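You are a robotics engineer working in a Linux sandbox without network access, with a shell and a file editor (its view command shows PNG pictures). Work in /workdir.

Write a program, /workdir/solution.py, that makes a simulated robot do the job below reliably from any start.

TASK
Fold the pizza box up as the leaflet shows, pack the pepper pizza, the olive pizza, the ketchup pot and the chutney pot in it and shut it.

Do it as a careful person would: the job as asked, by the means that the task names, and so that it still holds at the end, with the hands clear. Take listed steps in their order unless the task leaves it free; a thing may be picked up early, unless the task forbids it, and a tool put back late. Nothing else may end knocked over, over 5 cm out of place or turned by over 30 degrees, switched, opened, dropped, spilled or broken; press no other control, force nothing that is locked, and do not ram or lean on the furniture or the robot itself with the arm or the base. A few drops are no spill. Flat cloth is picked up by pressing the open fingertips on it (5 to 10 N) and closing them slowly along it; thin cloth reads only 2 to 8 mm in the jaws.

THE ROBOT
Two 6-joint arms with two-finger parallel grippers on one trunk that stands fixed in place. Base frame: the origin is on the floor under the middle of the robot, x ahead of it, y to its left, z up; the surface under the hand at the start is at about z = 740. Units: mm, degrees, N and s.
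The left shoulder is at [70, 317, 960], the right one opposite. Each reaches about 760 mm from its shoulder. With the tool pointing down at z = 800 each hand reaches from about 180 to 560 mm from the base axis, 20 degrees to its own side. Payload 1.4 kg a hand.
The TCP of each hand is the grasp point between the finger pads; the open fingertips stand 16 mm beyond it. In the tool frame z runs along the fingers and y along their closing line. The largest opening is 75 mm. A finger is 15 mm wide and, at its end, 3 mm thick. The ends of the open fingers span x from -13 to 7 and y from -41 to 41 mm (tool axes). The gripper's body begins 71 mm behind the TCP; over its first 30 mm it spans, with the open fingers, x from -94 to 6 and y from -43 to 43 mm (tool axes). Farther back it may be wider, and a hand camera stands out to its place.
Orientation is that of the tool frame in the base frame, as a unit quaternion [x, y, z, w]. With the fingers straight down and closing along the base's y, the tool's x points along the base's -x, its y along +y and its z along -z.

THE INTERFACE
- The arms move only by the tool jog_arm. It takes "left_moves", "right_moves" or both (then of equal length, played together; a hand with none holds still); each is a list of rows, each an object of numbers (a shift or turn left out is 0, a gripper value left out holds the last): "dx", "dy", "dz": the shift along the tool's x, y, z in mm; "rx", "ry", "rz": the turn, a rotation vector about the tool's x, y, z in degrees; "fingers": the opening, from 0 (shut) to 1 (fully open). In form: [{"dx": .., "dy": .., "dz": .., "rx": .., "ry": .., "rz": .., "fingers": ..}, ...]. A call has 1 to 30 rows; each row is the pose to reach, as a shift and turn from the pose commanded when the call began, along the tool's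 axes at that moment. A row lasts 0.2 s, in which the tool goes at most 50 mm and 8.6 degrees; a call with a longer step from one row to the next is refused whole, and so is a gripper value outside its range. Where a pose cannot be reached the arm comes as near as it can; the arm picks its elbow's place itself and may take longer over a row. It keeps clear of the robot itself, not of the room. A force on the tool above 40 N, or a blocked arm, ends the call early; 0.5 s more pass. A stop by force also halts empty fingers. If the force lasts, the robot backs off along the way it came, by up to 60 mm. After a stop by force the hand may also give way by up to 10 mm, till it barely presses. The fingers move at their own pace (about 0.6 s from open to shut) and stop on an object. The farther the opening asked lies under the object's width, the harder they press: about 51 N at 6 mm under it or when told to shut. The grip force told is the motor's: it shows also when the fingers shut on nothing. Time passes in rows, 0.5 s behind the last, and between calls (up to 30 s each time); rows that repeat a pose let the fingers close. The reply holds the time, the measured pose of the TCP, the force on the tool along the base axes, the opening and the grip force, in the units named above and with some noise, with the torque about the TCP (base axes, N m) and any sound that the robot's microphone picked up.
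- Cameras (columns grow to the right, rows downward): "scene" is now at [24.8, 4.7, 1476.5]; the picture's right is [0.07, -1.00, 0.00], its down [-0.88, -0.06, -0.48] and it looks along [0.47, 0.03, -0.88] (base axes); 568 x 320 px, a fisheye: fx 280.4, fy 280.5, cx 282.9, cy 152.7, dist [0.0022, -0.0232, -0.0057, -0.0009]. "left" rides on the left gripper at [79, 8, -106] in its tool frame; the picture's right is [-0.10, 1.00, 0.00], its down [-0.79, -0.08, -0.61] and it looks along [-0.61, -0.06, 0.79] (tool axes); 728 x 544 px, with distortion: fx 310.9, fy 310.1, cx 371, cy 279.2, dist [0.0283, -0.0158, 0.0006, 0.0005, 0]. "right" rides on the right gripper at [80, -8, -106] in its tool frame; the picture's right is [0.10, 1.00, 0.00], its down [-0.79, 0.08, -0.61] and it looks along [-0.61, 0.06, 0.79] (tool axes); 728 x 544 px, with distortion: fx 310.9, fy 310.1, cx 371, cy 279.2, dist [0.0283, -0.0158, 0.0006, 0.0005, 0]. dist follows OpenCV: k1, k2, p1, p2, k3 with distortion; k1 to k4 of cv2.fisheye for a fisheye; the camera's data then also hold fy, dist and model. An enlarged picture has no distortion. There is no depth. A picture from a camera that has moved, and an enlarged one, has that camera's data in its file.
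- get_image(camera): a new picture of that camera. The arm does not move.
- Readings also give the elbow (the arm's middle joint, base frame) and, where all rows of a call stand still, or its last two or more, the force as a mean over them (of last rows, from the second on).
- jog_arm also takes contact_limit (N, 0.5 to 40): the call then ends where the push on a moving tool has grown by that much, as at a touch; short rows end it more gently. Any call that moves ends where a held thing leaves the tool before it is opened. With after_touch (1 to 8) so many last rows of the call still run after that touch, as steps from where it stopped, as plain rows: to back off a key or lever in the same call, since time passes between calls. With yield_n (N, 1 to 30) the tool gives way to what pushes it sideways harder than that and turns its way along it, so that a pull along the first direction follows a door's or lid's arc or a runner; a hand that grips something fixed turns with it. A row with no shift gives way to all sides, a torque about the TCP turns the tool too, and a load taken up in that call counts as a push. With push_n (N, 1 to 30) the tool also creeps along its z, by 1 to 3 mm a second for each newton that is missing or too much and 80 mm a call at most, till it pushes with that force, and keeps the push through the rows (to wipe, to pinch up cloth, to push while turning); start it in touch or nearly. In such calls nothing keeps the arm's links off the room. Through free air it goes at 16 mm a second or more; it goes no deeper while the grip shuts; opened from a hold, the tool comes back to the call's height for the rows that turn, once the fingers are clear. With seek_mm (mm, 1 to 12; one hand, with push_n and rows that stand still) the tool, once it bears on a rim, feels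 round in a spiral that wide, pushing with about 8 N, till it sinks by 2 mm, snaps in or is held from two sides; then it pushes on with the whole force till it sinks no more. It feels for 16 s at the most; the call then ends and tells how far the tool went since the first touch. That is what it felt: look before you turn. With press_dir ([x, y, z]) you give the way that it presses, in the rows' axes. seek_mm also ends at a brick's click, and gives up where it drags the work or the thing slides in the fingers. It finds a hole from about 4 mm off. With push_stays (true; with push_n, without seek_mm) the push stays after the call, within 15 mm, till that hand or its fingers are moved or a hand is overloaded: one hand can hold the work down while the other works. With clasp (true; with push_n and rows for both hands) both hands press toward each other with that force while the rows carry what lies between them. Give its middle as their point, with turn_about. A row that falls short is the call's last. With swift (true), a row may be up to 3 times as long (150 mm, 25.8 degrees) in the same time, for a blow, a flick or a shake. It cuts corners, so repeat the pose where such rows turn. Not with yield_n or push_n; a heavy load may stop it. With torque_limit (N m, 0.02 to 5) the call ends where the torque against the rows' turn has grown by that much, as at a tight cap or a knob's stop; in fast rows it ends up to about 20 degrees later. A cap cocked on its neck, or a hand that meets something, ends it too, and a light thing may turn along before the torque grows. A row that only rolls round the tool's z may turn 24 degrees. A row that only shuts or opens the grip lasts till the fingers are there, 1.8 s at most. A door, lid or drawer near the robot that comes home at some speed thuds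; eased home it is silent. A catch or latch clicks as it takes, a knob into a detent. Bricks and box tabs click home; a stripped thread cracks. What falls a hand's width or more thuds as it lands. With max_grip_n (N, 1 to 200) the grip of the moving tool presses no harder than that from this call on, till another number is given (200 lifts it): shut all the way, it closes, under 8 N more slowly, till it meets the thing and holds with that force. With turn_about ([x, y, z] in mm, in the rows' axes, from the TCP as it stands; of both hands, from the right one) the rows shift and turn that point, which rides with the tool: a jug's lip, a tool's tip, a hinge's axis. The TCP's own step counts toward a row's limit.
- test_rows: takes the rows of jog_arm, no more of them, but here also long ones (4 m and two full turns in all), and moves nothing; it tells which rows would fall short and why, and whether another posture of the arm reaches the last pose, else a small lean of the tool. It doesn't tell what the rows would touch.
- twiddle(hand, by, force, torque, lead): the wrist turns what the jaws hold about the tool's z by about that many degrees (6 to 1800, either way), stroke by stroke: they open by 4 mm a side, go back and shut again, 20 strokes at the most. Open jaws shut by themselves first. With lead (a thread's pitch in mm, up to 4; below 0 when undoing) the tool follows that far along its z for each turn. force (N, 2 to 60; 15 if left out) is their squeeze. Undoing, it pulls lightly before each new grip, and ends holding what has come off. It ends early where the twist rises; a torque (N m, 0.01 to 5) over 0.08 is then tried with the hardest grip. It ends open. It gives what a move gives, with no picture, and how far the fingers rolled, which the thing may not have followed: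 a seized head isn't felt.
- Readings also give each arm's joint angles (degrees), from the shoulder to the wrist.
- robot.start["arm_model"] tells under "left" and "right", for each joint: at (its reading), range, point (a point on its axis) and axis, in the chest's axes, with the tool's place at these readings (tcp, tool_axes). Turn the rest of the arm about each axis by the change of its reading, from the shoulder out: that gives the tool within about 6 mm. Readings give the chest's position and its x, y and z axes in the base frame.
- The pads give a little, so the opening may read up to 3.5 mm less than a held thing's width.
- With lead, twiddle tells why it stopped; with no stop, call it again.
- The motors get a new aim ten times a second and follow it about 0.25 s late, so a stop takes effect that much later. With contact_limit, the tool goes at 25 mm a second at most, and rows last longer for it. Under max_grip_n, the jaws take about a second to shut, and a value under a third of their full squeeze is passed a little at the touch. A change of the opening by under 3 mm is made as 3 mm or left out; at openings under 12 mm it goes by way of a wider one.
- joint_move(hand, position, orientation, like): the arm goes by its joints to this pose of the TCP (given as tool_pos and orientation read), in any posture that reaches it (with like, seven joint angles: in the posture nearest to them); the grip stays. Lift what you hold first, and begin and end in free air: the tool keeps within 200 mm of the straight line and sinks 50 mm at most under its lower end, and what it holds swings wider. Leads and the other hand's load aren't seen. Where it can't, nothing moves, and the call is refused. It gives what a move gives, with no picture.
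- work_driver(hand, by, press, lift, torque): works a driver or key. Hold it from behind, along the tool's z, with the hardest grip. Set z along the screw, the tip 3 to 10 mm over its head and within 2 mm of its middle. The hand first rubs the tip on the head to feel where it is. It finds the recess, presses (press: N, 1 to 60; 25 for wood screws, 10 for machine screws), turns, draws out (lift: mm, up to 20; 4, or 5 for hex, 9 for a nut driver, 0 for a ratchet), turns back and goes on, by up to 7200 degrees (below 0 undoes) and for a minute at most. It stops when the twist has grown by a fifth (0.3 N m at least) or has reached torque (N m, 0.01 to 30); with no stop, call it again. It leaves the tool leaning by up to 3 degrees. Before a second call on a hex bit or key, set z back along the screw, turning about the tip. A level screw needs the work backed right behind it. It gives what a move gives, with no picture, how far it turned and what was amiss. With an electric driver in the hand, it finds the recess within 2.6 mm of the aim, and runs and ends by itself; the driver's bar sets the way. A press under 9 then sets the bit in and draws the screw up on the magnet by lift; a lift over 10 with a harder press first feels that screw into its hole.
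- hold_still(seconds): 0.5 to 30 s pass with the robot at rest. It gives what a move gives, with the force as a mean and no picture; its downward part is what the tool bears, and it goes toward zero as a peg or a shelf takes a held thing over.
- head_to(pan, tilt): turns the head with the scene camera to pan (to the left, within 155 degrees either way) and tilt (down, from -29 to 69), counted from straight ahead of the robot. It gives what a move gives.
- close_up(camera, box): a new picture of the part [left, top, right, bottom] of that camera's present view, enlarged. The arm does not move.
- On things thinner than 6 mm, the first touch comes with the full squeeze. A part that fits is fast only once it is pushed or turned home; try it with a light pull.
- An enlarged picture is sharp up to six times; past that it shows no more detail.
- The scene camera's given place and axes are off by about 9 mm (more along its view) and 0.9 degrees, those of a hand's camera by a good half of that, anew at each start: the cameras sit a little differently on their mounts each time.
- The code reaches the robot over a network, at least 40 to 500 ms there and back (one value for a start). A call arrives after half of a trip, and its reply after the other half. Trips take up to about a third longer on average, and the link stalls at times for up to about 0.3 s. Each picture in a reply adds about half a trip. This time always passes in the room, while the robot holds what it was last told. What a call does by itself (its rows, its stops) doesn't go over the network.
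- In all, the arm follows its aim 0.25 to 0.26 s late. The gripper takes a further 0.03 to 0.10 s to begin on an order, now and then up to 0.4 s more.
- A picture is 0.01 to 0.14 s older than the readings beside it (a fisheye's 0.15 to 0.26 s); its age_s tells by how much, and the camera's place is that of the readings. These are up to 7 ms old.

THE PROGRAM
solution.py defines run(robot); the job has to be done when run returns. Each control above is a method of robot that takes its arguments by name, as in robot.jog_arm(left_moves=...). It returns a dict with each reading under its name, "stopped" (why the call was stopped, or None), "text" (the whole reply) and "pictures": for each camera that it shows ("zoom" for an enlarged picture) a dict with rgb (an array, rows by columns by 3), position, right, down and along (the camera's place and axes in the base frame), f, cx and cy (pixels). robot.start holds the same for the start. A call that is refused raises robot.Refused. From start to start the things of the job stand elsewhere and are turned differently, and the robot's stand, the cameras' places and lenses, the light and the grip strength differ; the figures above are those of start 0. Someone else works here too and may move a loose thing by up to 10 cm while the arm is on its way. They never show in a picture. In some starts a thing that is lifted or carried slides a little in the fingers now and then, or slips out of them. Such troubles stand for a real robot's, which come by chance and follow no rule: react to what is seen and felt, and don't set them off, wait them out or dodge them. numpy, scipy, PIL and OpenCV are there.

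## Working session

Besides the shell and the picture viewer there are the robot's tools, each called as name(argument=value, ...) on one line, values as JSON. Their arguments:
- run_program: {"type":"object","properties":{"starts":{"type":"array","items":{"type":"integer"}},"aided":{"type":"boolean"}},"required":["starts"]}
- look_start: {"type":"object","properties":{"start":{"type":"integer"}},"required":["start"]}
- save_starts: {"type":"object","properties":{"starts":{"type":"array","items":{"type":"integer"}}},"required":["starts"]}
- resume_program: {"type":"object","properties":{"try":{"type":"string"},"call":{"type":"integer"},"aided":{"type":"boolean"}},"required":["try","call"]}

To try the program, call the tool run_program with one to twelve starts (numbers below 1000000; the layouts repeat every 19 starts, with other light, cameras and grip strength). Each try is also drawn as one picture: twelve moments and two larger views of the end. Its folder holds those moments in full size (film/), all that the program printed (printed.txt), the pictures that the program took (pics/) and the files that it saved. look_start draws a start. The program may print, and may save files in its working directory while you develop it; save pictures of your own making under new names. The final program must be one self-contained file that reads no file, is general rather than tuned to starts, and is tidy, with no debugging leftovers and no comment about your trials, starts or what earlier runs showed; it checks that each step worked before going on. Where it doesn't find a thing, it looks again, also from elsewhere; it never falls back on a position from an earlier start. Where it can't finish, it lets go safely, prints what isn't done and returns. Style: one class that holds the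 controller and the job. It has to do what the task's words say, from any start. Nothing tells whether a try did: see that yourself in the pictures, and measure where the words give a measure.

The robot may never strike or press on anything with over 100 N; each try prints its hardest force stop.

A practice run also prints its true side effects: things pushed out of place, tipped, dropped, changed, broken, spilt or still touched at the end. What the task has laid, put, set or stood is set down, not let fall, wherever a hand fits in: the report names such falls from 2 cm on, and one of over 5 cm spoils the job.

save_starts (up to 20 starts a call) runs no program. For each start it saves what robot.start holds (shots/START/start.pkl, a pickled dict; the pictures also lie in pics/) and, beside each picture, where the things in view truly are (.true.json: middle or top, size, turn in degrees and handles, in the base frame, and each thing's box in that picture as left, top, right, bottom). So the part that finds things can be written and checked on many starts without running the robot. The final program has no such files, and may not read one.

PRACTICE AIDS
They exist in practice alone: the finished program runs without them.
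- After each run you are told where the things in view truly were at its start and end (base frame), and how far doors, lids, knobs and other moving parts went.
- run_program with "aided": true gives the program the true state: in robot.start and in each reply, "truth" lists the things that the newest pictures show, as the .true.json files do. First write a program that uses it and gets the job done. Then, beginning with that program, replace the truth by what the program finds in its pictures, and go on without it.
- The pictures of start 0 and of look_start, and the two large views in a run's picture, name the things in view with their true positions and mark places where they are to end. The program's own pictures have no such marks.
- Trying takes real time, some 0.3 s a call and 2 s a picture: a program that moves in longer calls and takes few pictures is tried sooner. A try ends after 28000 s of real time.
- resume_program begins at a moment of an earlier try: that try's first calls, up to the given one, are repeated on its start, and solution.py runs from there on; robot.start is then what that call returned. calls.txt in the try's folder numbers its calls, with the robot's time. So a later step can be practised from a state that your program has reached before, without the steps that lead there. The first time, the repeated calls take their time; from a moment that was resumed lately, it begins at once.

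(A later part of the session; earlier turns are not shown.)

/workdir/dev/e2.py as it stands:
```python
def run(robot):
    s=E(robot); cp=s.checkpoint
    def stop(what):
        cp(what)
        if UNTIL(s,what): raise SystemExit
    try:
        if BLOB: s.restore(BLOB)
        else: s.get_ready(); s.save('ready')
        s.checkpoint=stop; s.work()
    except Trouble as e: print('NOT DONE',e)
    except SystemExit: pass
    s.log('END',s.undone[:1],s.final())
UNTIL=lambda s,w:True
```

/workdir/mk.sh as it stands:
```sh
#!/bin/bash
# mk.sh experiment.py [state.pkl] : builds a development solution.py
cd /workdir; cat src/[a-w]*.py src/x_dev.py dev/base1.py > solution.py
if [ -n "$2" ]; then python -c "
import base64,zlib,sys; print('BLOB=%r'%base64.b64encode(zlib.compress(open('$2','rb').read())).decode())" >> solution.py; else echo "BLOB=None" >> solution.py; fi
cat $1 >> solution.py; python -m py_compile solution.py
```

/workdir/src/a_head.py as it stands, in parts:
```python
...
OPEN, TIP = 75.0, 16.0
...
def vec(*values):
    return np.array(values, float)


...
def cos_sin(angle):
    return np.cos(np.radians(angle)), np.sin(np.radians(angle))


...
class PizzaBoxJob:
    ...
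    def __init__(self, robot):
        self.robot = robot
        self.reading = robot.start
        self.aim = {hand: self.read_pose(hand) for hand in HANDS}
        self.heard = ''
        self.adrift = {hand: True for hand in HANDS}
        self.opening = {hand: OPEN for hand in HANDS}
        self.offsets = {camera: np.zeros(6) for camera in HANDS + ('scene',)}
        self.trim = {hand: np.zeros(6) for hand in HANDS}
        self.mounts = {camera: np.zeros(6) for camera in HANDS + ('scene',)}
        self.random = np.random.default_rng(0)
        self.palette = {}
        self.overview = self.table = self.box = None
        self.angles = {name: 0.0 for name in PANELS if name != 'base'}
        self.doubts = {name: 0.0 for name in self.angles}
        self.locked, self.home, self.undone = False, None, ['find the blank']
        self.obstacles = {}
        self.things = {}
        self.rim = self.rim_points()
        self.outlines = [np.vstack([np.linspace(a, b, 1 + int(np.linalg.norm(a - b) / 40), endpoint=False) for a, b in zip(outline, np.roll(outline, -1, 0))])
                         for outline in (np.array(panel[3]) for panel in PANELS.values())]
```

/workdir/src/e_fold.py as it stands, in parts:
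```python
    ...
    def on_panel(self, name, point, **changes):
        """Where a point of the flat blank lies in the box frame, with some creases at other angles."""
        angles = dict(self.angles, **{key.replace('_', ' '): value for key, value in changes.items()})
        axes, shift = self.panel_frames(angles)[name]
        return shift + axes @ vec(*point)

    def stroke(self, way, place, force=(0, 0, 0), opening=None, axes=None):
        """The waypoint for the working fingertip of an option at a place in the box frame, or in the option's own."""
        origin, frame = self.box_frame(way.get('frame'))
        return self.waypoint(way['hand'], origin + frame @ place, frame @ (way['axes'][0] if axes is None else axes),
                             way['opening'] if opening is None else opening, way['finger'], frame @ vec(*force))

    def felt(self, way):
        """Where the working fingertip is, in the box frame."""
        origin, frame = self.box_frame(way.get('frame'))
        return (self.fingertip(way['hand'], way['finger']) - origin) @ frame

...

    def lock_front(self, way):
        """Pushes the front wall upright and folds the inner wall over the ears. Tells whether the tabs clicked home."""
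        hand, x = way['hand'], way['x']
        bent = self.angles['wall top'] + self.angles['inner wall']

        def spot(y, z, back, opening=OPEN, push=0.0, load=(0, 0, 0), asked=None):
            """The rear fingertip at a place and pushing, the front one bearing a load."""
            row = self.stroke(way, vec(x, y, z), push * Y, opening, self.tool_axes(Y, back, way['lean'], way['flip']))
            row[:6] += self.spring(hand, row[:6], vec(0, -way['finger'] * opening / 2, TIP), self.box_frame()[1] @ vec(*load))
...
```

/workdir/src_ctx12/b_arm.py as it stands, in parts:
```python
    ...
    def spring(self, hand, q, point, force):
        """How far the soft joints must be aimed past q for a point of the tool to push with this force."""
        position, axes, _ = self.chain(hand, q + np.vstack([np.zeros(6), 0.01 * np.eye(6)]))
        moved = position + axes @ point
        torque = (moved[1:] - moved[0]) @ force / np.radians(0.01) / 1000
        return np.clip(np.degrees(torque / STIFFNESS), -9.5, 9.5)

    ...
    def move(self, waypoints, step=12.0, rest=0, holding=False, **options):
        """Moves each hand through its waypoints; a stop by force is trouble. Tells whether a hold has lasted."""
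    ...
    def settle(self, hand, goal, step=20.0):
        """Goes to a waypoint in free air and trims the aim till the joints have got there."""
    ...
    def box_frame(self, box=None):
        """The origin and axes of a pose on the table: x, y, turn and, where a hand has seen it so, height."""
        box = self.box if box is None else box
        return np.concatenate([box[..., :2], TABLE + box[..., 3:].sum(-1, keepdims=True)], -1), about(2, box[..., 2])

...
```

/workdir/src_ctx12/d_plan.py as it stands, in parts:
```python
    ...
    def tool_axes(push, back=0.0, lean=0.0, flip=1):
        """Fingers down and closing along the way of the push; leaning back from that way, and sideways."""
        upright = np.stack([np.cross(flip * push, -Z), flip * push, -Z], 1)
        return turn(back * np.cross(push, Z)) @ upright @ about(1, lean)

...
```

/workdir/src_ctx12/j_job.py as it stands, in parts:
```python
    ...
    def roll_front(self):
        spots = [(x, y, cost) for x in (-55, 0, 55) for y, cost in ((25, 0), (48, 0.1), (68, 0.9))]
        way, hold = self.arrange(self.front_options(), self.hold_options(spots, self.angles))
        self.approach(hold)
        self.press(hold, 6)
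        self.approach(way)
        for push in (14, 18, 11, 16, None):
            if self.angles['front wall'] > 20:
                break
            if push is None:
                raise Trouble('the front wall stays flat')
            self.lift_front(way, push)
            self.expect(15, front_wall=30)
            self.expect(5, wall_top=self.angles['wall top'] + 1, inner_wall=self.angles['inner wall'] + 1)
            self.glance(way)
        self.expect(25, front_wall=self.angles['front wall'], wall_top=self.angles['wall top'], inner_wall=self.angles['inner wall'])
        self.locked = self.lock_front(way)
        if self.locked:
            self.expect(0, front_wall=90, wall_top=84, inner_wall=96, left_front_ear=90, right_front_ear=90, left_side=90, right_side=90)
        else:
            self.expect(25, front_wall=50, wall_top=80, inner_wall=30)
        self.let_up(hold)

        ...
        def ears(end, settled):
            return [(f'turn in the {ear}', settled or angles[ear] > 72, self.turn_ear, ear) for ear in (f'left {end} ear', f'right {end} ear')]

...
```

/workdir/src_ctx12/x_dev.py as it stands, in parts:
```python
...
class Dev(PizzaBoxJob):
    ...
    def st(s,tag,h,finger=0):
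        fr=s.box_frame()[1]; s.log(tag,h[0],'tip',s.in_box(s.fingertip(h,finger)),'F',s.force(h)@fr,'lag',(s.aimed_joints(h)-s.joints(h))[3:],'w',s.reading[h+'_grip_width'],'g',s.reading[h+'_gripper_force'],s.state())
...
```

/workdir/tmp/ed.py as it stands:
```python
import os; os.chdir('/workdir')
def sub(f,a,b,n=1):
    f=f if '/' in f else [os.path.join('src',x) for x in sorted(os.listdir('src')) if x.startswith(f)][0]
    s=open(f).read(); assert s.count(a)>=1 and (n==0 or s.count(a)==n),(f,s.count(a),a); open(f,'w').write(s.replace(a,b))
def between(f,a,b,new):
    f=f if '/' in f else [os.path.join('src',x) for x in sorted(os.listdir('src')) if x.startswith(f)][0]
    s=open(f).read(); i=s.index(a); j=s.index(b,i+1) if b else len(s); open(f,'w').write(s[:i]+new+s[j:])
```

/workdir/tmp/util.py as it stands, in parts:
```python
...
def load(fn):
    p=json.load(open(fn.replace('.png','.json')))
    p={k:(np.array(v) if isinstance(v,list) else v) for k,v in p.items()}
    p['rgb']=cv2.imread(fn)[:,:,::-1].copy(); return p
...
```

View /workdir/tmp/a.png

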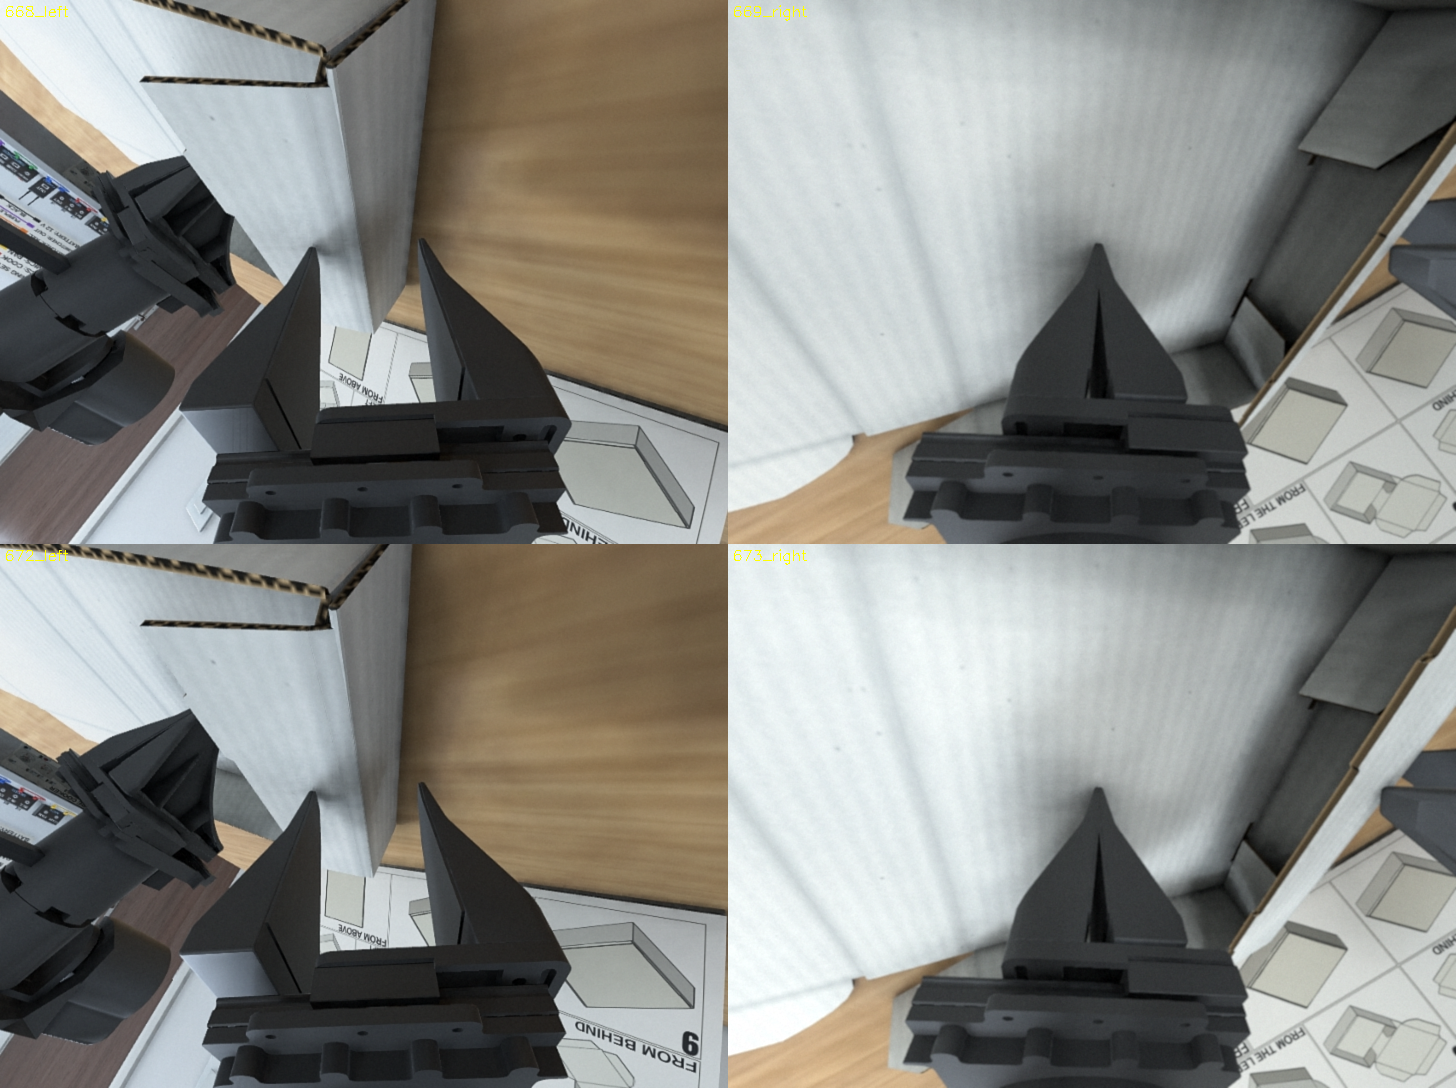

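```bash
cd /workdir/tmp && cat > p2.py <<'E'
from ed import *
between('e_', "    def lock_front(self, way):", None, '''    def astride(self, way, y, z, back, opening=OPEN, push=0.0, load=(0, 0, 0), asked=None):
        """The waypoint with the outer fingertip at a place by the front wall and pushing, the inner one bearing a load."""
        row = self.stroke(way, vec(way['x'], y, z), push * Y, opening, self.tool_axes(Y, back, way['lean'], way['flip']))
        row[:6] += self.spring(way['hand'], row[:6], vec(0, -way['finger'] * opening / 2, TIP), self.box_frame()[1] @ vec(*load))
        return np.r_[row[:6], opening if asked is None else asked]

    def fold_inner_wall(self, way):
        """Pushes the front wall upright and folds the inner wall over the ears. The wall top has to give first, which
        takes a short lever; a long one then does the rest gently, so that the ears stay where they are."""
        hand, wall, bent = way['hand'], self.angles['front wall'], self.angles['wall top'] + self.angles['inner wall']

        def over(bend, back, radius, gap, force, wall=90, off=0):
            upright, place = (self.on_panel('inner wall', (0, -153.3 - radius, -off), front_wall=angle, wall_top=min(bend, 90),
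                                            inner_wall=max(bend - 90, 0)) for angle in (90, wall))
            (c, s), (ahead, down) = cos_sin(back), cos_sin(bend)
            opening = max((upright[1] + 98.1 + gap) / c, 14)
            return self.astride(way, place[1] - opening * c, place[2] - opening * s + 8 * abs(cos_sin(way['lean'])[1]), back, opening,
                                2 * (gap == 0), (0, force * max(ahead, 0), -force * down))

        def push_up(radius):
            self.settle(hand, over(bent, 40, radius, 10, 0, max(wall - 16, 12), 2))
            self.move({hand: [over(bent, 40, radius, 10, 0, angle, 2) for angle in np.linspace(wall - 10, 90, 12)]}, 8)
            self.st('wall', hand, -way['finger'])

        def fold(stages):
            for stage in stages:
                self.move({hand: [over(*stage)]}, 6, rest=1, max_grip_n=200)
                self.st(f'over {stage[0]}', hand, -way['finger'])

        def behind(angle):
            _, y, z = self.on_panel('front wall', (0, -152, -1), front_wall=angle)
            height = min(z - 4, 16)
            return self.astride(way, y + height / 4, min(z - height + max(angle - 70, 0) / 2, 45), 14, push=2 + angle / 30)

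        if bent < 56:
            _, y, z = self.on_panel('inner wall', (0, -199.3, 0))
            self.move({hand: [self.astride(way, min(y, -150) - 45, height, 40, 14) for height in (z + 30, z - 25)]}, 20)
            if bent < 28:
                push_up(17)
                fold([(18, 40, 17, 10, 11), (32, 40, 17, 9, 13), (46, 40, 18, 9, 12), (60, 39, 19, 9, 10), (72, 36, 20, 9, 8)])
                wall, bent = 52, 32
                self.move({hand: [over(bend, 40, 19, 10, 0) for bend in (55, 40)] + [over(bent, 40, 19, 10, 0, angle, 6) for angle in (80, 60, 40)]}, 10)
                self.st('back', hand, -way['finger'])
            push_up(30)
            stages = [(36, 40, 30, 9, 6), (48, 40, 30, 9, 8), (62, 38, 30, 9, 7), (76, 33, 30, 8, 6), (90, 24, 31, 5, 6)]
            fold([stage for stage in stages if stage[0] > bent])
        else:
            _, y, z = self.on_panel('front wall', (0, -152, -1))
            self.move({hand: [self.astride(way, y - 12, 100, 14)]}, 20)
            self.settle(hand, self.astride(way, y - 12, z + 15, 14))
            self.move({hand: [self.astride(way, y - 12, max(z - 16, 1), 14)]}, 10)
            self.move({hand: [behind(angle) for angle in np.linspace(wall, 90, 12)]}, 8)
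            self.move({hand: [self.astride(way, -98.1, 44, back, push=5) for back in (20, 27, 34, 40)]}, 8)
            fold([(54, 40, 30, 0, 0), (72, 33, 31, 0, 3), (90, 24, 31, 0, 6)])
        fold([(110, 15, 32, 0, 8), (125, 11, 34, 0, 6), (140, 7, 36, 0, 4), (150, 3, 39, 0, 3)])

    def seat_tabs(self, way):
        """Pinches the double wall flat and draws it down, till its tabs click into their slots."""
        hand = way['hand']
        for height in (15, 13, 11):
            self.move({hand: [self.astride(way, -98.1, height, 0, 28, 3)]}, 6, max_grip_n=200)
            self.move({hand: [self.astride(way, -98.1, height, 0, 12, 3, asked=0)]}, 4, rest=6)
            self.st('pinch', hand, way['finger'])
            if self.reading[hand + '_grip_width'] < 12:
                for grip in (20, 12, 5):
                    self.move({hand: [self.astride(way, -98.1, 10, 0, 10, load=-20 * Z, asked=0)]}, 4, rest=6, max_grip_n=grip)
                    self.st(f'eased {grip}', hand, way['finger'])
            if 'click' in self.heard:
                break
        top = self.felt(dict(way, finger=0))[1] - 1.5
        self.move({hand: [self.astride(way, -98.1 - gap, 14, 0, 10 + 2 * gap) for gap in (5, 10, 20, 32)] + [self.astride(way, -130, 80, 0, 74)]}, 15, max_grip_n=200)
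        self.st('rest', hand, way['finger'])
        if 'click' not in self.heard:
            self.settle(hand, self.astride(way, top, 66, 0, 3))
            self.move({hand: [self.astride(way, top, 53, 0, 3, load=-force * Z) for force in (0, 10, 20)]}, 4, rest=3)
            self.st('top', hand)
            self.move({hand: [self.astride(way, top, height, 0, 3) for height in (56, 90)]}, 15)
''')
sub('j_', "        self.locked = self.lock_front(way)\n", "        self.heard = ''\n        self.fold_inner_wall(way)\n        self.seat_tabs(way)\n        self.locked = 'click' in self.heard\n")
E
python p2.py; cd ..; ./mk.sh dev/e2.py runs/072_start7/state_567_turn_in_the_right_front_ear.pkl
```

```text
(no output)
```

resume_program(try="072_start7", call=567, aided=true)

```text
start 7: the program ran to its end; ended at 1469 s after 76 calls; force stops 0; side effects: none; picture: runs/078_start7/film.png
truly, at the start (base frame, mm): pizza box middle [432.0, -180.0, 741.0], turned 141.0 degrees; pepper pizza middle [371.0, 109.0, 755.0], turned 155.0 degrees; pizza box inside top [431.0, -182.0, 743.0], turned 141.0 degrees; olive pizza middle [405.0, 188.0, 755.0], turned 159.0 degrees; ketchup pot middle [482.0, 272.0, 760.0], turned 157.0 degrees; chutney pot middle [412.0, 302.0, 760.0], turned 157.0 degrees; pizza box right side middle [333.0, -101.0, 741.0], turned to 0.0 degrees (shut 90.0, open 0.0); pizza box right back ear middle [258.0, -196.0, 741.0], turned to 0.0 degrees (shut 90.0, open 0.0); pizza box right front ear middle [410.0, -6.0, 741.0], turned to 0.0 degrees (shut 90.0, open 0.0); pizza box back wall middle [356.0, -275.0, 741.0], turned to -0.0 degrees (shut 90.0, open 0.0); pizza box front wall middle [508.0, -85.0, 741.0], turned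 to -0.0 degrees (shut 90.0, open 0.0); pizza box wall top middle [526.0, -63.0, 741.0], turned to -0.0 degrees (shut 90.0, open 0.0); pizza box right lid wing middle [190.0, -296.0, 741.0], turned to 0.0 degrees (shut 90.0, open 0.0); pizza box inner wall middle [544.0, -42.0, 741.0], turned to -0.0 degrees (shut 90.0, open 0.0); pizza box lid middle [283.0, -366.0, 741.0], turned to -0.0 degrees (shut 90.0, open 0.0); pizza box left side middle [531.0, -260.0, 741.0], turned to 0.0 degrees (shut 90.0, open 0.0)
truly, at the end (base frame, mm): pizza box middle [442.0, -213.0, 742.0], turned 153.0 degrees; pepper pizza middle [371.0, 109.0, 755.0], turned 155.0 degrees; pizza box inside top [441.0, -215.0, 743.0], turned 153.0 degrees; olive pizza middle [405.0, 188.0, 755.0], turned 159.0 degrees; ketchup pot middle [482.0, 272.0, 760.0], turned 157.0 degrees; chutney pot middle [412.0, 302.0, 760.0], turned 157.0 degrees; pizza box lid flap middle [284.0, -526.0, 742.0], turned to 0.0 degrees (shut 90.0, open 0.0); pizza box right lid wing middle [229.0, -376.0, 742.0], turned to 0.0 degrees (shut 90.0, open 0.0); pizza box lid middle [335.0, -426.0, 741.0], turned to 0.0 degrees (shut 90.0, open 0.0); pizza box right back ear middle [292.0, -273.0, 766.0], turned to -9.9 degrees (shut 90.0, open 0.0); pizza box left lid wing middle [437.0, -481.0, 742.0], turned to 0.0 degrees (shut 90.0, open 0.0); pizza box back wall middle [387.0, -322.0, 741.0], turned to -0.0 degrees (shut 90.0, open 0.0)
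truly, parts that move: pizza box right side turns from 90 (shut) to 0 (open) degrees: 0 at the start, 0 to 90.4 on the way, 88.7 at the end; pizza box right back ear turns from 90 (shut) to 0 (open) degrees: 0 at the start, -9.9 to 0 on the way, -9.9 at the end; pizza box right front ear turns from 90 (shut) to 0 (open) degrees: 0 at the start, 0 to 101.2 on the way, 89.6 at the end; pizza box back wall turns from 90 (shut) to 0 (open) degrees: -0 at the start, -0.6 to -0 on the way, -0 at the end; pizza box front wall turns from 90 (shut) to 0 (open) degrees: -0 at the start, -0 to 91 on the way, 89.5 at the end; pizza box wall top turns from 90 (shut) to 0 (open) degrees: -0 at the start, -0 to 98.3 on the way, 80.4 at the end; pizza box right lid wing turns from 90 (shut) to 0 (open) degrees: 0 at the start, 0 to 0 on the way, 0 at the end; pizza box inner wall turns from 90 (shut) to 0 (open) degrees: -0 at the start, -1.4 to 109.2 on the way, 98.7 at the end
```

```bash
cd /workdir; d=$(ls runs | tail -1); echo $d; tmp/g $d 0 9999 'wall|back|over|pinch|eased|rest|top|heard|LOOKED|STOP' 140 | tail -32
```

```text
078_start7
601 rest l [18.3 -192.9 116.4] F [-1.1 -0.7 -4.2] w 73.6 g 0.2 RFE=86 FW=32 WT=12 IW=1 LFE=79 box[446 -208 153]
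606 wall l [18.2 -99.6 73.3] F [-11.5 -1.3 -1 ] w 16.8 g 0.1 RFE=89 FW=83 WT=15 LFE=88 box[446 -208 153]
607 over 18 l [23.6 -82.9 76.4] F [-3 -4.4 2.5] w 22.4 g 0.0 RFE=91 FW=91 WT=21 IW=5 LFE=92 box[446 -208 153]
608 over 32 l [24.1 -76.8 74.4] F [8.5 -6.8 5.1] w 28.4 g 0.1 RS=86 RFE=97 WT=29 IW=9 box[446 -208 153]
609 over 46 l [24.2 -73.2 71 ] F [-1.5 -2.9 8.8] w 33.6 g 0.1 RFE=99 WT=38 IW=11 LFE=94 box[446 -208 153]
610 over 60 l [23.9 -70.2 67 ] F [5.6 -3.3 8.8] w 42.4 g 1.6 RFE=101 WT=48 LFE=96 box[446 -208 153]
611 over 72 l [23.4 -69.1 64 ] F [8.4 -1.7 8 ] w 42.4 g 1.5 WT=55 box[446 -208 153]
612 back l [16.3 -151.6 60.1] F [0.9 0.5 2.9] w 24.8 g 0.1 RFE=86 FW=51 WT=26 IW=2 LFE=82 box[446 -208 153]
616 wall l [25.8 -82.7 86.4] F [10.7 -2.5 0.3] w 36.8 g 0.1 RFE=89 FW=86 WT=30 LFE=89 box[446 -208 153]
617 over 36 l [26.8 -73.2 84.5] F [11.4 -3.6 4 ] w 39.6 g 0.0 FW=90 WT=34 IW=3 LFE=91 box[446 -208 153]
618 over 48 l [28.5 -65.3 78.7] F [7.1 -0.5 5.2] w 48.8 g 0.3 RFE=93 WT=44 IW=6 LFE=94 box[446 -208 153]
619 over 62 l [28.3 -60.3 72.7] F [8.9 -3.3 5 ] w 53.6 g 0.9 WT=52 IW=9 box[446 -208 153]
620 over 76 l [28.1 -57 64.8] F [5.1 -1.2 5.2] w 53.6 g 0.8 RFE=96 WT=62 IW=12 LFE=96 box[446 -208 153]
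621 over 90 l [27.3 -57.9 54.7] F [10.2 -2.2 5.3] w 47.6 g 0.8 RFE=98 WT=77 LS=87 box[446 -208 153]
622 over 110 l [28.4 -57.5 43.3] F [9.2 -3.9 6.2] w 40.0 g 0.3 RS=90 RFE=93 WT=94 IW=15 LS=90 LFE=94 box[446 -208 153]
623 over 125 l [28.1 -57.5 38.5] F [11.7 -5 9.9] w 37.2 g 2.5 WT=98 IW=19 box[446 -208 153]
624 over 140 l [25.9 -61.3 32.6] F [-0.7 -1.4 8 ] w 32.0 g 4.4 IW=34 LFE=91 box[446 -208 153]
625 STOPPED  2 (left hand): the held thing left the tool
626 over 150 l [24.2 -64.3 25.4] F [1 -2.6 6.6] w 28.8 g 2.2 RFE=90 IW=48 box[446 -208 153]
627 STOPPED  2 (left hand): the held thing left the tool
629 pinch l [18.7 -85.9 20.4] F [12.7 -5 5.1] w 9.6 g 37.5 WT=70 IW=108 LFE=90 box[445 -215 153]
630 eased 20 l [23.8 -92.4 11.4] F [4.4 -1.9 25.8] w 9.6 g 22.3 box[445 -215 153]
631 eased 12 l [22.7 -91.6 7.1] F [0.1 0.9 18.6] w 10.0 g 14.3 box[445 -215 153]
632 eased 5 l [24.5 -91.7 2.5] F [5.3 -0.3 13.6] w 10.0 g 7.7 box[444 -214 153]
634 pinch l [21.4 -86.8 11.5] F [-3.6 3.5 0.2] w 8.4 g 48.3 WT=78 IW=102 box[442 -216 153]
635 eased 20 l [26.6 -90.2 4.5] F [-3 3.6 17.4] w 8.8 g 23.0 box[442 -215 153]
636 KEY jog_arm heard click, click
636 eased 12 l [25.8 -90.5 3.5] F [-0.7 2.9 15.4] w 9.2 g 13.2 WT=80 IW=100 box[442 -215 153]
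637 eased 5 l [26.4 -90.3 2.5] F [-5 3.5 14.8] w 9.6 g 7.7 box[442 -215 153]
638 rest l [20.7 -127.5 74.2] F [-1.7 -0.3 -3.5] w 74.0 g 0.0 box[442 -213 153]
643 LOOKED lock the front wall RS=89 RBE=-10 RFE=90 FW=90 WT=80 IW=99 LS=90 LBE=-31 LFE=90 box[442 -213 153]
643 END ['lock the front wall'] RS=89 RBE=-10 RFE=90 FW=90 WT=80 IW=99 LS=90 LBE=-31 LFE=90 box[442 -213 153]
```

```bash
cd /workdir
cat tmp/fb.py; for r in 065 066 071 072; do echo $r $(ls runs/${r}_*/rec_*.pkl | wc -l); done; sed -n '/def hidden/,/^$/p' src/c2_survey.py src/c3_calibrate.py; grep -n "    def " src/c2_survey.py src/c3_calibrate.py src/h_pack.py | cut -d: -f3- | tr -s ' ' | tr '\n' ';'
```

```text
"""offline check of fit_box on recorded views.  fb.py GLOB [filter]"""
import sys,glob,time
from dbg import *
def loadrec(f):
    d=pickle.load(open(f,'rb')); v=dict(d['view'],rgb=cv2.imdecode(d['png'],1))
    j=PizzaBoxJob.__new__(PizzaBoxJob); j.__dict__.update(BASE); j.__dict__.update(d['state']); j.random=np.random.default_rng(0)
    j.joints=lambda h:d['q'][h]
    return j,v,d
_s=pickle.load(open('/workdir/shots/0/start.pkl','rb')); BASE=dict(PizzaBoxJob(Rb(_s)).__dict__)
def palettes(folder):
    p=folder+'/pal.pkl'
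    if '065_' not in folder: return None
    if not os.path.exists(p):
        P={}
        for h in HANDS:
            got=[]
            for f in sorted(glob.glob(folder+'/rec_*.pkl')):
                j,v,d=loadrec(f)
                if v['camera']==h and d['kind']=='box': j.learn_palette(v); got.append(j.palette[h])
                if len(got)==3: break
            if got: P[h]=np.nanmedian(got,0)
        pickle.dump(P,open(p,'wb'))
    return pickle.load(open(p,'rb'))
def get(f):
    j,v,d=loadrec(f); P=palettes(os.path.dirname(f))
    if P: j.palette.update(P)
    return j,v,d
def draw(j,v,pose,ang,c,im):
    o,a=j.box_frame(np.array(pose,float))
    for n,(ax,sh) in j.panel_frames(ang).items():
        ol=np.array(PANELS[n][3]); P=o+(sh+np.c_[ol,[1.5]*len(ol)]@ax.T)@a.T
        cv2.polylines(im,[np.int32(np.clip(j.project(v,P)[0],-5e3,5e3)*8)],True,c,1,cv2.LINE_AA,3)
    return im
def one(f):
    j,v,d=get(f); t=time.process_time()
    if d['kind']!='box': return None
    q,B,sc=j.fit_box(v,j.doubts,d['doubt']); p=d['tbox'].copy(); p[2]=q[2]+(p[2]-q[2]+180)%360-180
    return dict(f=f,cam=v['camera'],q=q,B=B,sc=sc,p=p,A={**j.angles,**d['tang']},prior=j.angles,pbox=j.box,doubts=j.doubts,fresh=d['fresh'],undone=d['undone'],t=time.process_time()-t)
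def ab(n): return ''.join(w[0] for w in n.split()).upper()
def line(r):
    return f"{r['f'].split('/')[-2][2:].replace('_start','/')}:{r['f'][-7:-4]} {r['cam'][0]} {np.round(r['q']-np.r_[r['p'],0]).astype(int).tolist()} "+' '.join(f"{ab(n)}{r['prior'][n]:.0f}>{r['B'][n]:.0f}({r['A'][n]:.0f})" for n in r['B'] if r['doubts'][n]>3 or abs(r['B'][n]-r['A'][n])>6)+f" s{r['sc']:.0f}"
def bad(r): return (abs(r['q'][:3]-r['p'])>([12,12,4] if r['cam']!='scene' else [6,6,2.5])).any() or any(abs(r['B'][n]-r['A'][n])>8 for n in r['B'])
def rec(tag):
    run,rest=tag.split('/'); st,n=rest.split(':'); return glob.glob(f'/workdir/runs/{int(run):03d}_start{st}/rec_*_{int(n):03d}.pkl')[0]
def show(tags,cols=3,w=480,maps=False):
    ims=[]
    for t in tags:
        f=rec(t); j,v,d=get(f); r=one(f); im=v['rgb'][...,::-1].copy()
        if r: print(line(r)); draw(j,v,r['p'],r['A'],(0,200,0),im); draw(j,v,r['q'],r['B'],(0,0,255),im)
        cv2.putText(im,t,(4,20),0,.7,(0,255,255),2); ims.append(im)
    sheet(ims,cols,w=w)
if __name__=='__main__':
    if sys.argv[1]=='show': show(sys.argv[4:],int(sys.argv[2]),int(sys.argv[3])); sys.exit()
    from multiprocessing import Pool
    fs=sorted(sum((glob.glob('/workdir/runs/'+g+'/rec_*.pkl') for g in sys.argv[1].split(',')),[]))
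    for d in {os.path.dirname(f) for f in fs}: palettes(d)
    if len(sys.argv)>2: fs=eval(sys.argv[2])
    with Pool(2) as P: R=[r for r in P.map(one,fs,4) if r]
    pickle.dump(R,open('/workdir/tmp/fb.pkl','wb'))
    for c in('scene','hand'):
        S=[r for r in R if (r['cam']=='scene')==(c=='scene')]
        if S: print(c,len(S),'bad',sum(map(bad,S)),'median err',np.median([abs(r['q']-np.r_[r['p'],0]) for r in S],0),'t',round(np.mean([r['t'] for r in S]),1))
    open('/workdir/tmp/fb.txt','w').write(''.join(('BAD ' if bad(r) else 'ok  ')+line(r)+'\n' for r in R))
065 436
066 416
071 185
072 183
    def hidden(self, view, skip=()):
        """The pixels that show an arm, the platform, the leaflet or one of the things."""
        pixels = self.pixels(view, 4)
        rays, hidden = self.rays(view, pixels), np.zeros(pixels.shape[:2], bool)
        for height in (4, 16, 28, 57, 85, 115, 145, 205, 260):
            points = self.on_table(view, pixels, height)
            hidden |= (self.room_distance(points) < 10) | (height < 40 and self.things_distance(points, skip) < 8)
        for hand in HANDS:
            if hand != view['camera']:
                for middle, radius in zip(*self.arm_balls(hand, self.joints(hand), self.opening[hand])):
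                    toward = middle - view['position']
                    hidden |= rays @ toward > np.sqrt(max(toward @ toward - (radius + 12) ** 2, 0))
        return cv2.resize(np.uint8(hidden), view['rgb'].shape[1::-1], interpolation=cv2.INTER_NEAREST) > 0

 def edge_pattern(outlines, band):; def thing_pattern(name):; def find_thing(self, view, name, middle, reach):; def card_image(self, view):; def find_blank(self):; def find_table(self, view):; def profile(yaw, axis):; def find_tray(self, view, middle, reach):; def survey(self):; def learn_palette(self, *views):; def pixels(view, every=1):; def rays(view, pixels):; def on_table(self, view, pixels, height):; def hidden(self, view, skip=()):; def fit_flat(self, view, spread):; def outline(slack, every=1):; def refine(slack):; def fingertip_pixels(self, views):; def misfits(self, fits, tips, offsets, mount, box):; def adjust(self, fits, tips):; def errors(values):; def measure_camera(self, view, spread):; def lookouts(self, hand, count):; def calibrate(self):; def relative(pose, frame):; def absolute(pose, frame):; def loose_things(self):; def grasp_options(self, name, step=30):; def rim_options(self):; def tray_outline(self, trays):; def tray_moves(self):; def plan_packing(self, names):; def draw_tray(self, goal):; def hold(tray, opening, height=0.0):; def sight(self, hand, name):; def snugness(self, options, poses, skip, wider=0):; def plan_carry(self, name):; def carry(self, name, way, goal):; def hold(pose, opening, height=0.0):; def holding():;
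```

```bash
cd /workdir/tmp && time python fb.py '072_start*,071_start2,071_start7' && grep BAD fb.txt | cut -c5-110 | head -70
```

```text
scene 65 bad 13 median err [0.78 0.69 0.28 0.04] t 1.1
hand 203 bad 76 median err [1.97 2.14 0.46 1.61] t 1.2
1/2:009 r [-3, 0, 1, -1] RS38>40(30) RFE0>5(0) RBE0>2(0) s977
1/2:010 r [-9, 2, 0, 0] RS65>65(40) RFE0>-2(0) RBE0>0(0) s987
1/2:014 r [0, 0, 1, 2] LS10>10(2) LFE1>1(1) LBE0>0(0) s1002
1/2:018 r [2, -5, 0, -3] LS34>35(26) LFE1>1(1) LBE0>0(0) s1018
1/2:019 r [7, -3, -1, 0] LS62>62(32) LFE1>1(1) LBE0>1(0) s955
1/2:020 s [2, 0, 0, 0] LS32>48(32) LFE1>1(1) LBE0>1(0) s1456
1/2:023 r [7, -4, 1, -1] LS98>98(88) LFE-0>-8(-12) LBE-0>-7(-12) s1075
1/2:024 r [8, -14, 1, 7] LS105>105(88) LFE-12>-51(-11) LBE-12>-8(-11) s1029
1/2:029 r [-8, -1, 0, 4] RS95>95(86) RFE-1>-6(-6) RBE-1>-1(-6) s845
1/2:031 r [-6, -3, 0, 5] RS95>95(87) RFE-8>-8(-12) RBE-8>-8(-12) s868
1/2:034 r [-19, 3, -3, 4] RS105>105(87) RFE-13>-13(-13) RBE-13>-13(-13) s765
1/2:035 r [-19, 8, -2, 1] RS105>105(87) RFE-13>-14(-13) RBE-13>-13(-13) s747
1/2:036 r [-20, 1, -2, 5] RS105>105(87) RFE-13>-14(-13) RBE-13>-13(-13) s788
1/2:052 l [-8, 21, 2, 7] FW35>32(1) WT4>4(1) IW3>3(1) RS86>95(86) s362
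1/7:003 r [-2, 6, -1, -4] RS25>28(21) RFE0>-8(0) RBE0>2(0) s1031
1/7:004 r [-7, -1, 0, 1] RS56>56(31) RFE0>2(0) RBE0>6(0) s1026
1/7:006 r [-10, 5, -1, 0] RS97>97(86) RFE-1>-5(-8) RBE-1>-2(-8) s1101
1/7:007 r [-7, 3, -1, 0] RS95>95(88) RFE-8>-10(-12) RBE-8>-3(-12) s1128
1/7:014 r [1, -7, 1, 0] LS60>60(35) LFE0>-1(0) LBE0>2(0) s1044
1/7:015 s [1, 1, 0, 0] LS35>46(35) LFE0>0(0) LBE0>2(0) s1409
1/7:018 r [1, -5, 1, 1] LS97>97(88) LFE-1>-10(-13) LBE-1>-8(-13) s1064
1/7:032 s [1, 1, 0, 0] FW0>0(12) s1587
2/10:005 r [16, 3, 1, -3] LS98>98(82) LFE0>7(-1) LBE0>0(-1) s951
2/10:008 r [15, 0, 0, 0] LS102>102(86) LFE-1>-1(-6) LBE-1>-1(-6) s895
2/10:009 r [17, 7, 0, -4] LS102>102(86) LFE-6>-3(-4) LBE-6>-6(-7) s951
2/10:017 r [-22, 9, 0, 1] RS100>100(71) RFE0>2(-1) RBE0>0(-1) s988
2/10:018 r [-19, 7, 0, 0] RS100>100(77) RFE-1>3(-1) RBE-1>-1(-1) s933
2/10:019 r [-14, 3, -1, 3] RS100>100(82) RFE-1>-1(0) RBE-1>-1(0) s1006
2/10:020 r [-18, -2, 0, 6] RS102>102(82) RFE0>0(-1) RBE0>0(-1) s987
2/10:021 r [-14, -2, 0, 5] RS102>100(84) RFE-1>0(0) RBE-1>-1(0) s976
2/10:024 r [-15, 3, -1, 4] RS102>102(84) RFE0>-1(-1) RBE0>0(-1) s967
2/10:025 r [-15, -2, -1, 7] RS102>102(84) RFE-1>-1(0) RBE-1>-1(0) s945
2/10:028 r [-15, -1, -1, 6] RS102>102(84) RFE0>-2(-1) RBE0>0(-1) s969
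2/10:029 r [-14, 7, 0, 1] RS102>102(84) RFE-1>-1(-1) RBE-1>-1(-1) s989
2/10:032 r [-15, 9, 0, -1] RS102>102(84) RFE-1>1(-1) RBE-1>-1(-1) s970
2/10:033 r [-15, 0, -1, 5] RS102>102(84) RFE-1>-2(-0) RBE-1>-1(-0) s1024
2/10:036 r [-15, 4, -1, 2] RS102>102(84) RFE-0>7(-1) RBE-0>0(-1) s949
2/10:037 r [-10, 7, -3, 1] RS102>102(84) RFE-1>1(-0) RBE-1>1(-0) s1034
2/10:040 r [-12, -1, -1, 3] RS102>100(84) RFE-0>5(-1) RBE-0>2(-1) s1090
2/10:041 r [-13, 4, -2, 2] RS102>102(84) RFE-1>5(-0) RBE-1>6(-0) s1012
2/5:002 r [0, 4, 1, -1] RS10>10(0) RFE0>-2(0) RBE0>0(0) s1101
2/5:003 r [-1, 2, 1, 0] RS10>10(0) RFE0>-2(0) RBE0>0(0) s1069
2/5:004 r [0, 4, 0, -1] RS11>11(1) RFE0>-2(0) RBE0>0(0) s1148
2/5:008 r [-16, 9, -1, 1] RS100>100(81) RFE0>2(-1) RBE0>0(-1) s1046
2/5:009 r [-6, 3, -1, 1] RS102>102(96) RFE-1>-47(-43) RBE-1>-1(-43) s1095
2/5:015 r [14, -11, 0, 2] LS98>98(75) LFE0>5(-1) LBE0>1(-1) s946
2/5:016 r [3, -6, 2, 4] LS100>100(88) LFE-1>-7(-12) LBE-1>-4(-12) s967
2/5:017 r [3, 1, 1, 1] LS102>100(95) LFE-12>-43(-41) LBE-12>-33(-41) s1031
2/5:029 l [-4, -5, 0, -2] FW30>35(31) WT1>1(12) IW1>1(1) s353
2/5:030 s [1, -1, 0, 0] FW50>88(90) WT80>134(79) IW30>81(100) s1435
2/5:032 l [-1, 0, -1, 1] WT79>88(79) s315
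2/5:033 s [1, -1, 0, 0] FW50>88(90) WT80>134(79) IW30>81(100) s1434
2/5:035 l [-1, 1, -1, 2] WT79>88(79) s276
2/5:036 s [2, -1, 0, 0] FW50>90(90) WT80>134(79) IW30>81(100) s1430
2/7:007 r [-14, 1, -2, 5] RS96>96(80) RFE0>1(-1) RBE0>0(-1) s1036
2/7:008 r [-16, 4, -2, 5] RS102>102(84) RFE-1>5(-1) RBE-1>-1(-1) s1068
2/7:009 r [-16, 2, -2, 5] RS102>102(84) RFE-1>5(-1) RBE-1>-1(-1) s1073
2/7:012 r [-16, 5, -2, 2] RS102>102(84) RFE-1>3(-1) RBE-1>6(-1) s1135
2/7:013 r [-16, 0, -2, 5] RS102>102(84) RFE-1>6(0) RBE-1>6(0) s1147
2/7:016 r [-17, 4, -2, 4] RS102>102(84) RFE0>5(-0) RBE0>6(-0) s1058
2/7:017 r [-15, 3, -2, 4] RS102>102(85) RFE-0>1(-1) RBE-0>8(-1) s1074
2/7:021 r [2, -4, -1, -6] LS23>27(18) LFE0>3(0) LBE0>2(0) s1025
2/7:022 r [0, -1, 0, -1] LS31>36(27) LFE0>0(0) LBE0>0(0) s1108
2/7:025 r [17, -15, -1, -1] LS98>98(69) LFE0>5(0) LBE0>1(0) s942
2/7:028 r [-14, 12, -1, 0] RS102>102(85) RFE-1>5(-0) RBE-1>-1(-0) s965
2/7:029 r [-16, 4, -2, 6] RS102>102(85) RFE-0>-3(-1) RBE-0>-0(-1) s1038
2/7:030 s [0, 1, 0, 0] RS85>69(85) RFE-1>2(-1) RBE-1>-1(-1) s1409
2/7:032 r [7, -9, -1, 2] LS100>100(84) LFE0>0(-1) LBE0>0(-1) s1006
2/7:033 r [3, -9, 2, 2] LS102>102(88) LFE-1>-1(-14) LBE-1>-4(-14) s1039
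2/7:034 r [4, -4, 1, 1] LS102>100(92) LFE-14>6(-31) LBE-14>-23(-31) s1113
real	2m46.466s
user	5m20.068s
sys	0m5.950s
```

```bash
cd /workdir/tmp && python fb.py show 3 500 71/2:010 72/7:008 72/5:009 72/7:025 71/2:020 72/7:030 >/dev/null
```

```text
(no output)
```

View /workdir/tmp/a.png

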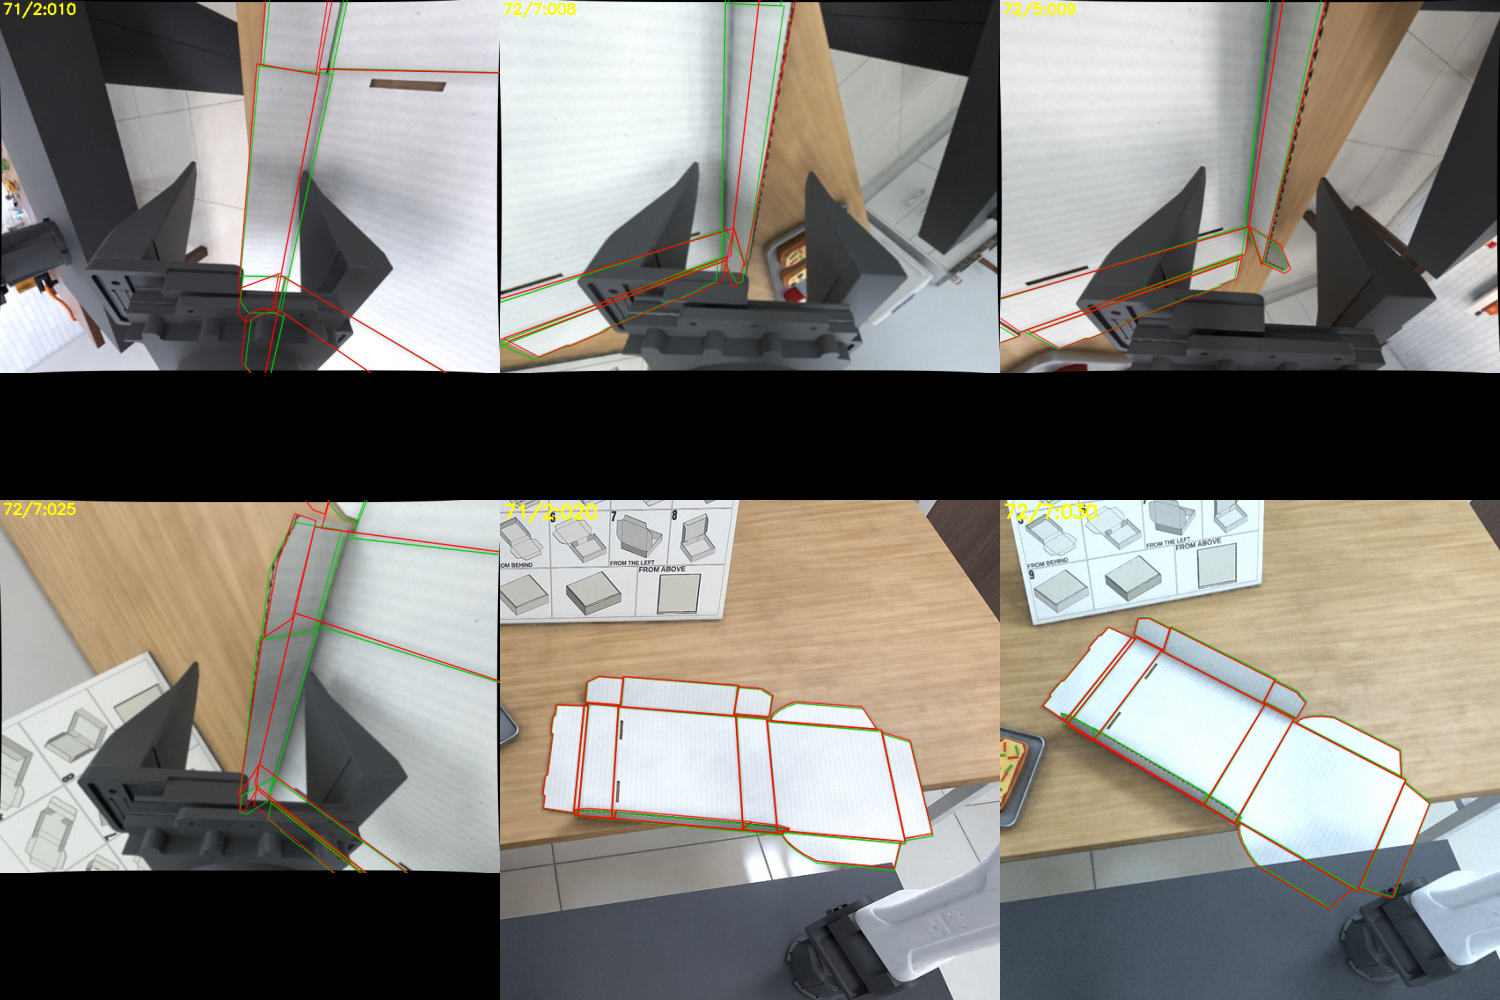

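```bash
cd /workdir && grep -n "self.rim\|self.outlines" src/*.py | cut -c1-170; sed -n '/def learn_palette/,/def hidden/p' src/c2_survey.py src/c3_calibrate.py
```

```text
src/a_head.py:165:        self.rim = self.rim_points()
src/a_head.py:166:        self.outlines = [np.vstack([np.linspace(a, b, 1 + int(np.linalg.norm(a - b) / 40), endpoint=False) for a, b in zip(outline, np.roll(outline, -1,
src/c2_survey.py:55:        fit = self.measure_camera(self.picture('scene', self.in_room(self.rim[1] * 1.06)), vec(9, 9, 14, 1, 1, 1))
src/c2_survey.py:106:        _, places, outward = self.rim
src/c3_calibrate.py:7:        _, places, outward = self.rim
src/c3_calibrate.py:111:        outline = self.in_room(self.rim[1][::6])
src/c4_box.py:29:        for number, outline in enumerate(self.outlines):
src/c4_box.py:36:        panel, places, outward = (part[::2] for part in self.rim)
src/c4_box.py:42:        for number, outline in enumerate(self.outlines):
src/g_slide.py:63:                            for outline, (axes, shift) in zip(self.outlines, self.panel_frames(angles).values())])
src/h_pack.py:58:            cost, q = self.rate(hand, self.rim_options(), tray + moves, ())
src/h_pack.py:100:        start, options, plans = self.things['tray'], self.rim_options(), []
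    def learn_palette(self, *views):
        """Takes a camera's colours of card and wood from both sides of the flat blank's outline."""
        _, places, outward = self.rim
        points = places + vec(-14, 14)[:, None, None] * outward
        points = self.in_room(points[:, (self.card_distance(points[1], self.angles) > 11) & (self.table_room(self.in_room(points[1])) > 15)])
        colours = []
        for view in views:
            tints = self.tints(view)
            tints[self.hidden(view) | (tints[..., 2] < np.percentile(tints[..., 2], 90) - 0.9)] = np.nan
            pixels = self.project(view, points)[0]
            colours.append(np.dstack([self.sample(tints[..., i], pixels, 0, np.nan) for i in range(3)]))
        self.palette[view['camera']] = np.nanmedian(np.concatenate(colours, 1), 1)

    @staticmethod
    def pixels(view, every=1):
        rows, columns = view['rgb'].shape[:2]
        return np.dstack(np.meshgrid(np.arange(0, columns, every), np.arange(0, rows, every))) + (every - 1) / 2

    @staticmethod
    def rays(view, pixels):
        flat = (pixels - view['c']) / view['f']
        if 'fisheye' in view:
            angles, radius = np.linspace(0, 1.4, 100), np.linalg.norm(flat, axis=-1, keepdims=True) + 1e-9
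            flat = flat / radius * np.tan(np.interp(radius, angles * np.polyval(view['fisheye'], angles ** 2), angles))
        return unit(np.concatenate([flat, np.ones_like(flat[..., :1])], -1)) @ view['axes'].T

    def on_table(self, view, pixels, height):
        """Where the rays through some pixels are at this height over the table."""
        rays = self.rays(view, pixels)
        return view['position'] + rays * max(view['position'][2] - TABLE - height, 0) / np.maximum(-rays[..., 2:], 0.02)

    def hidden(self, view, skip=()):
```

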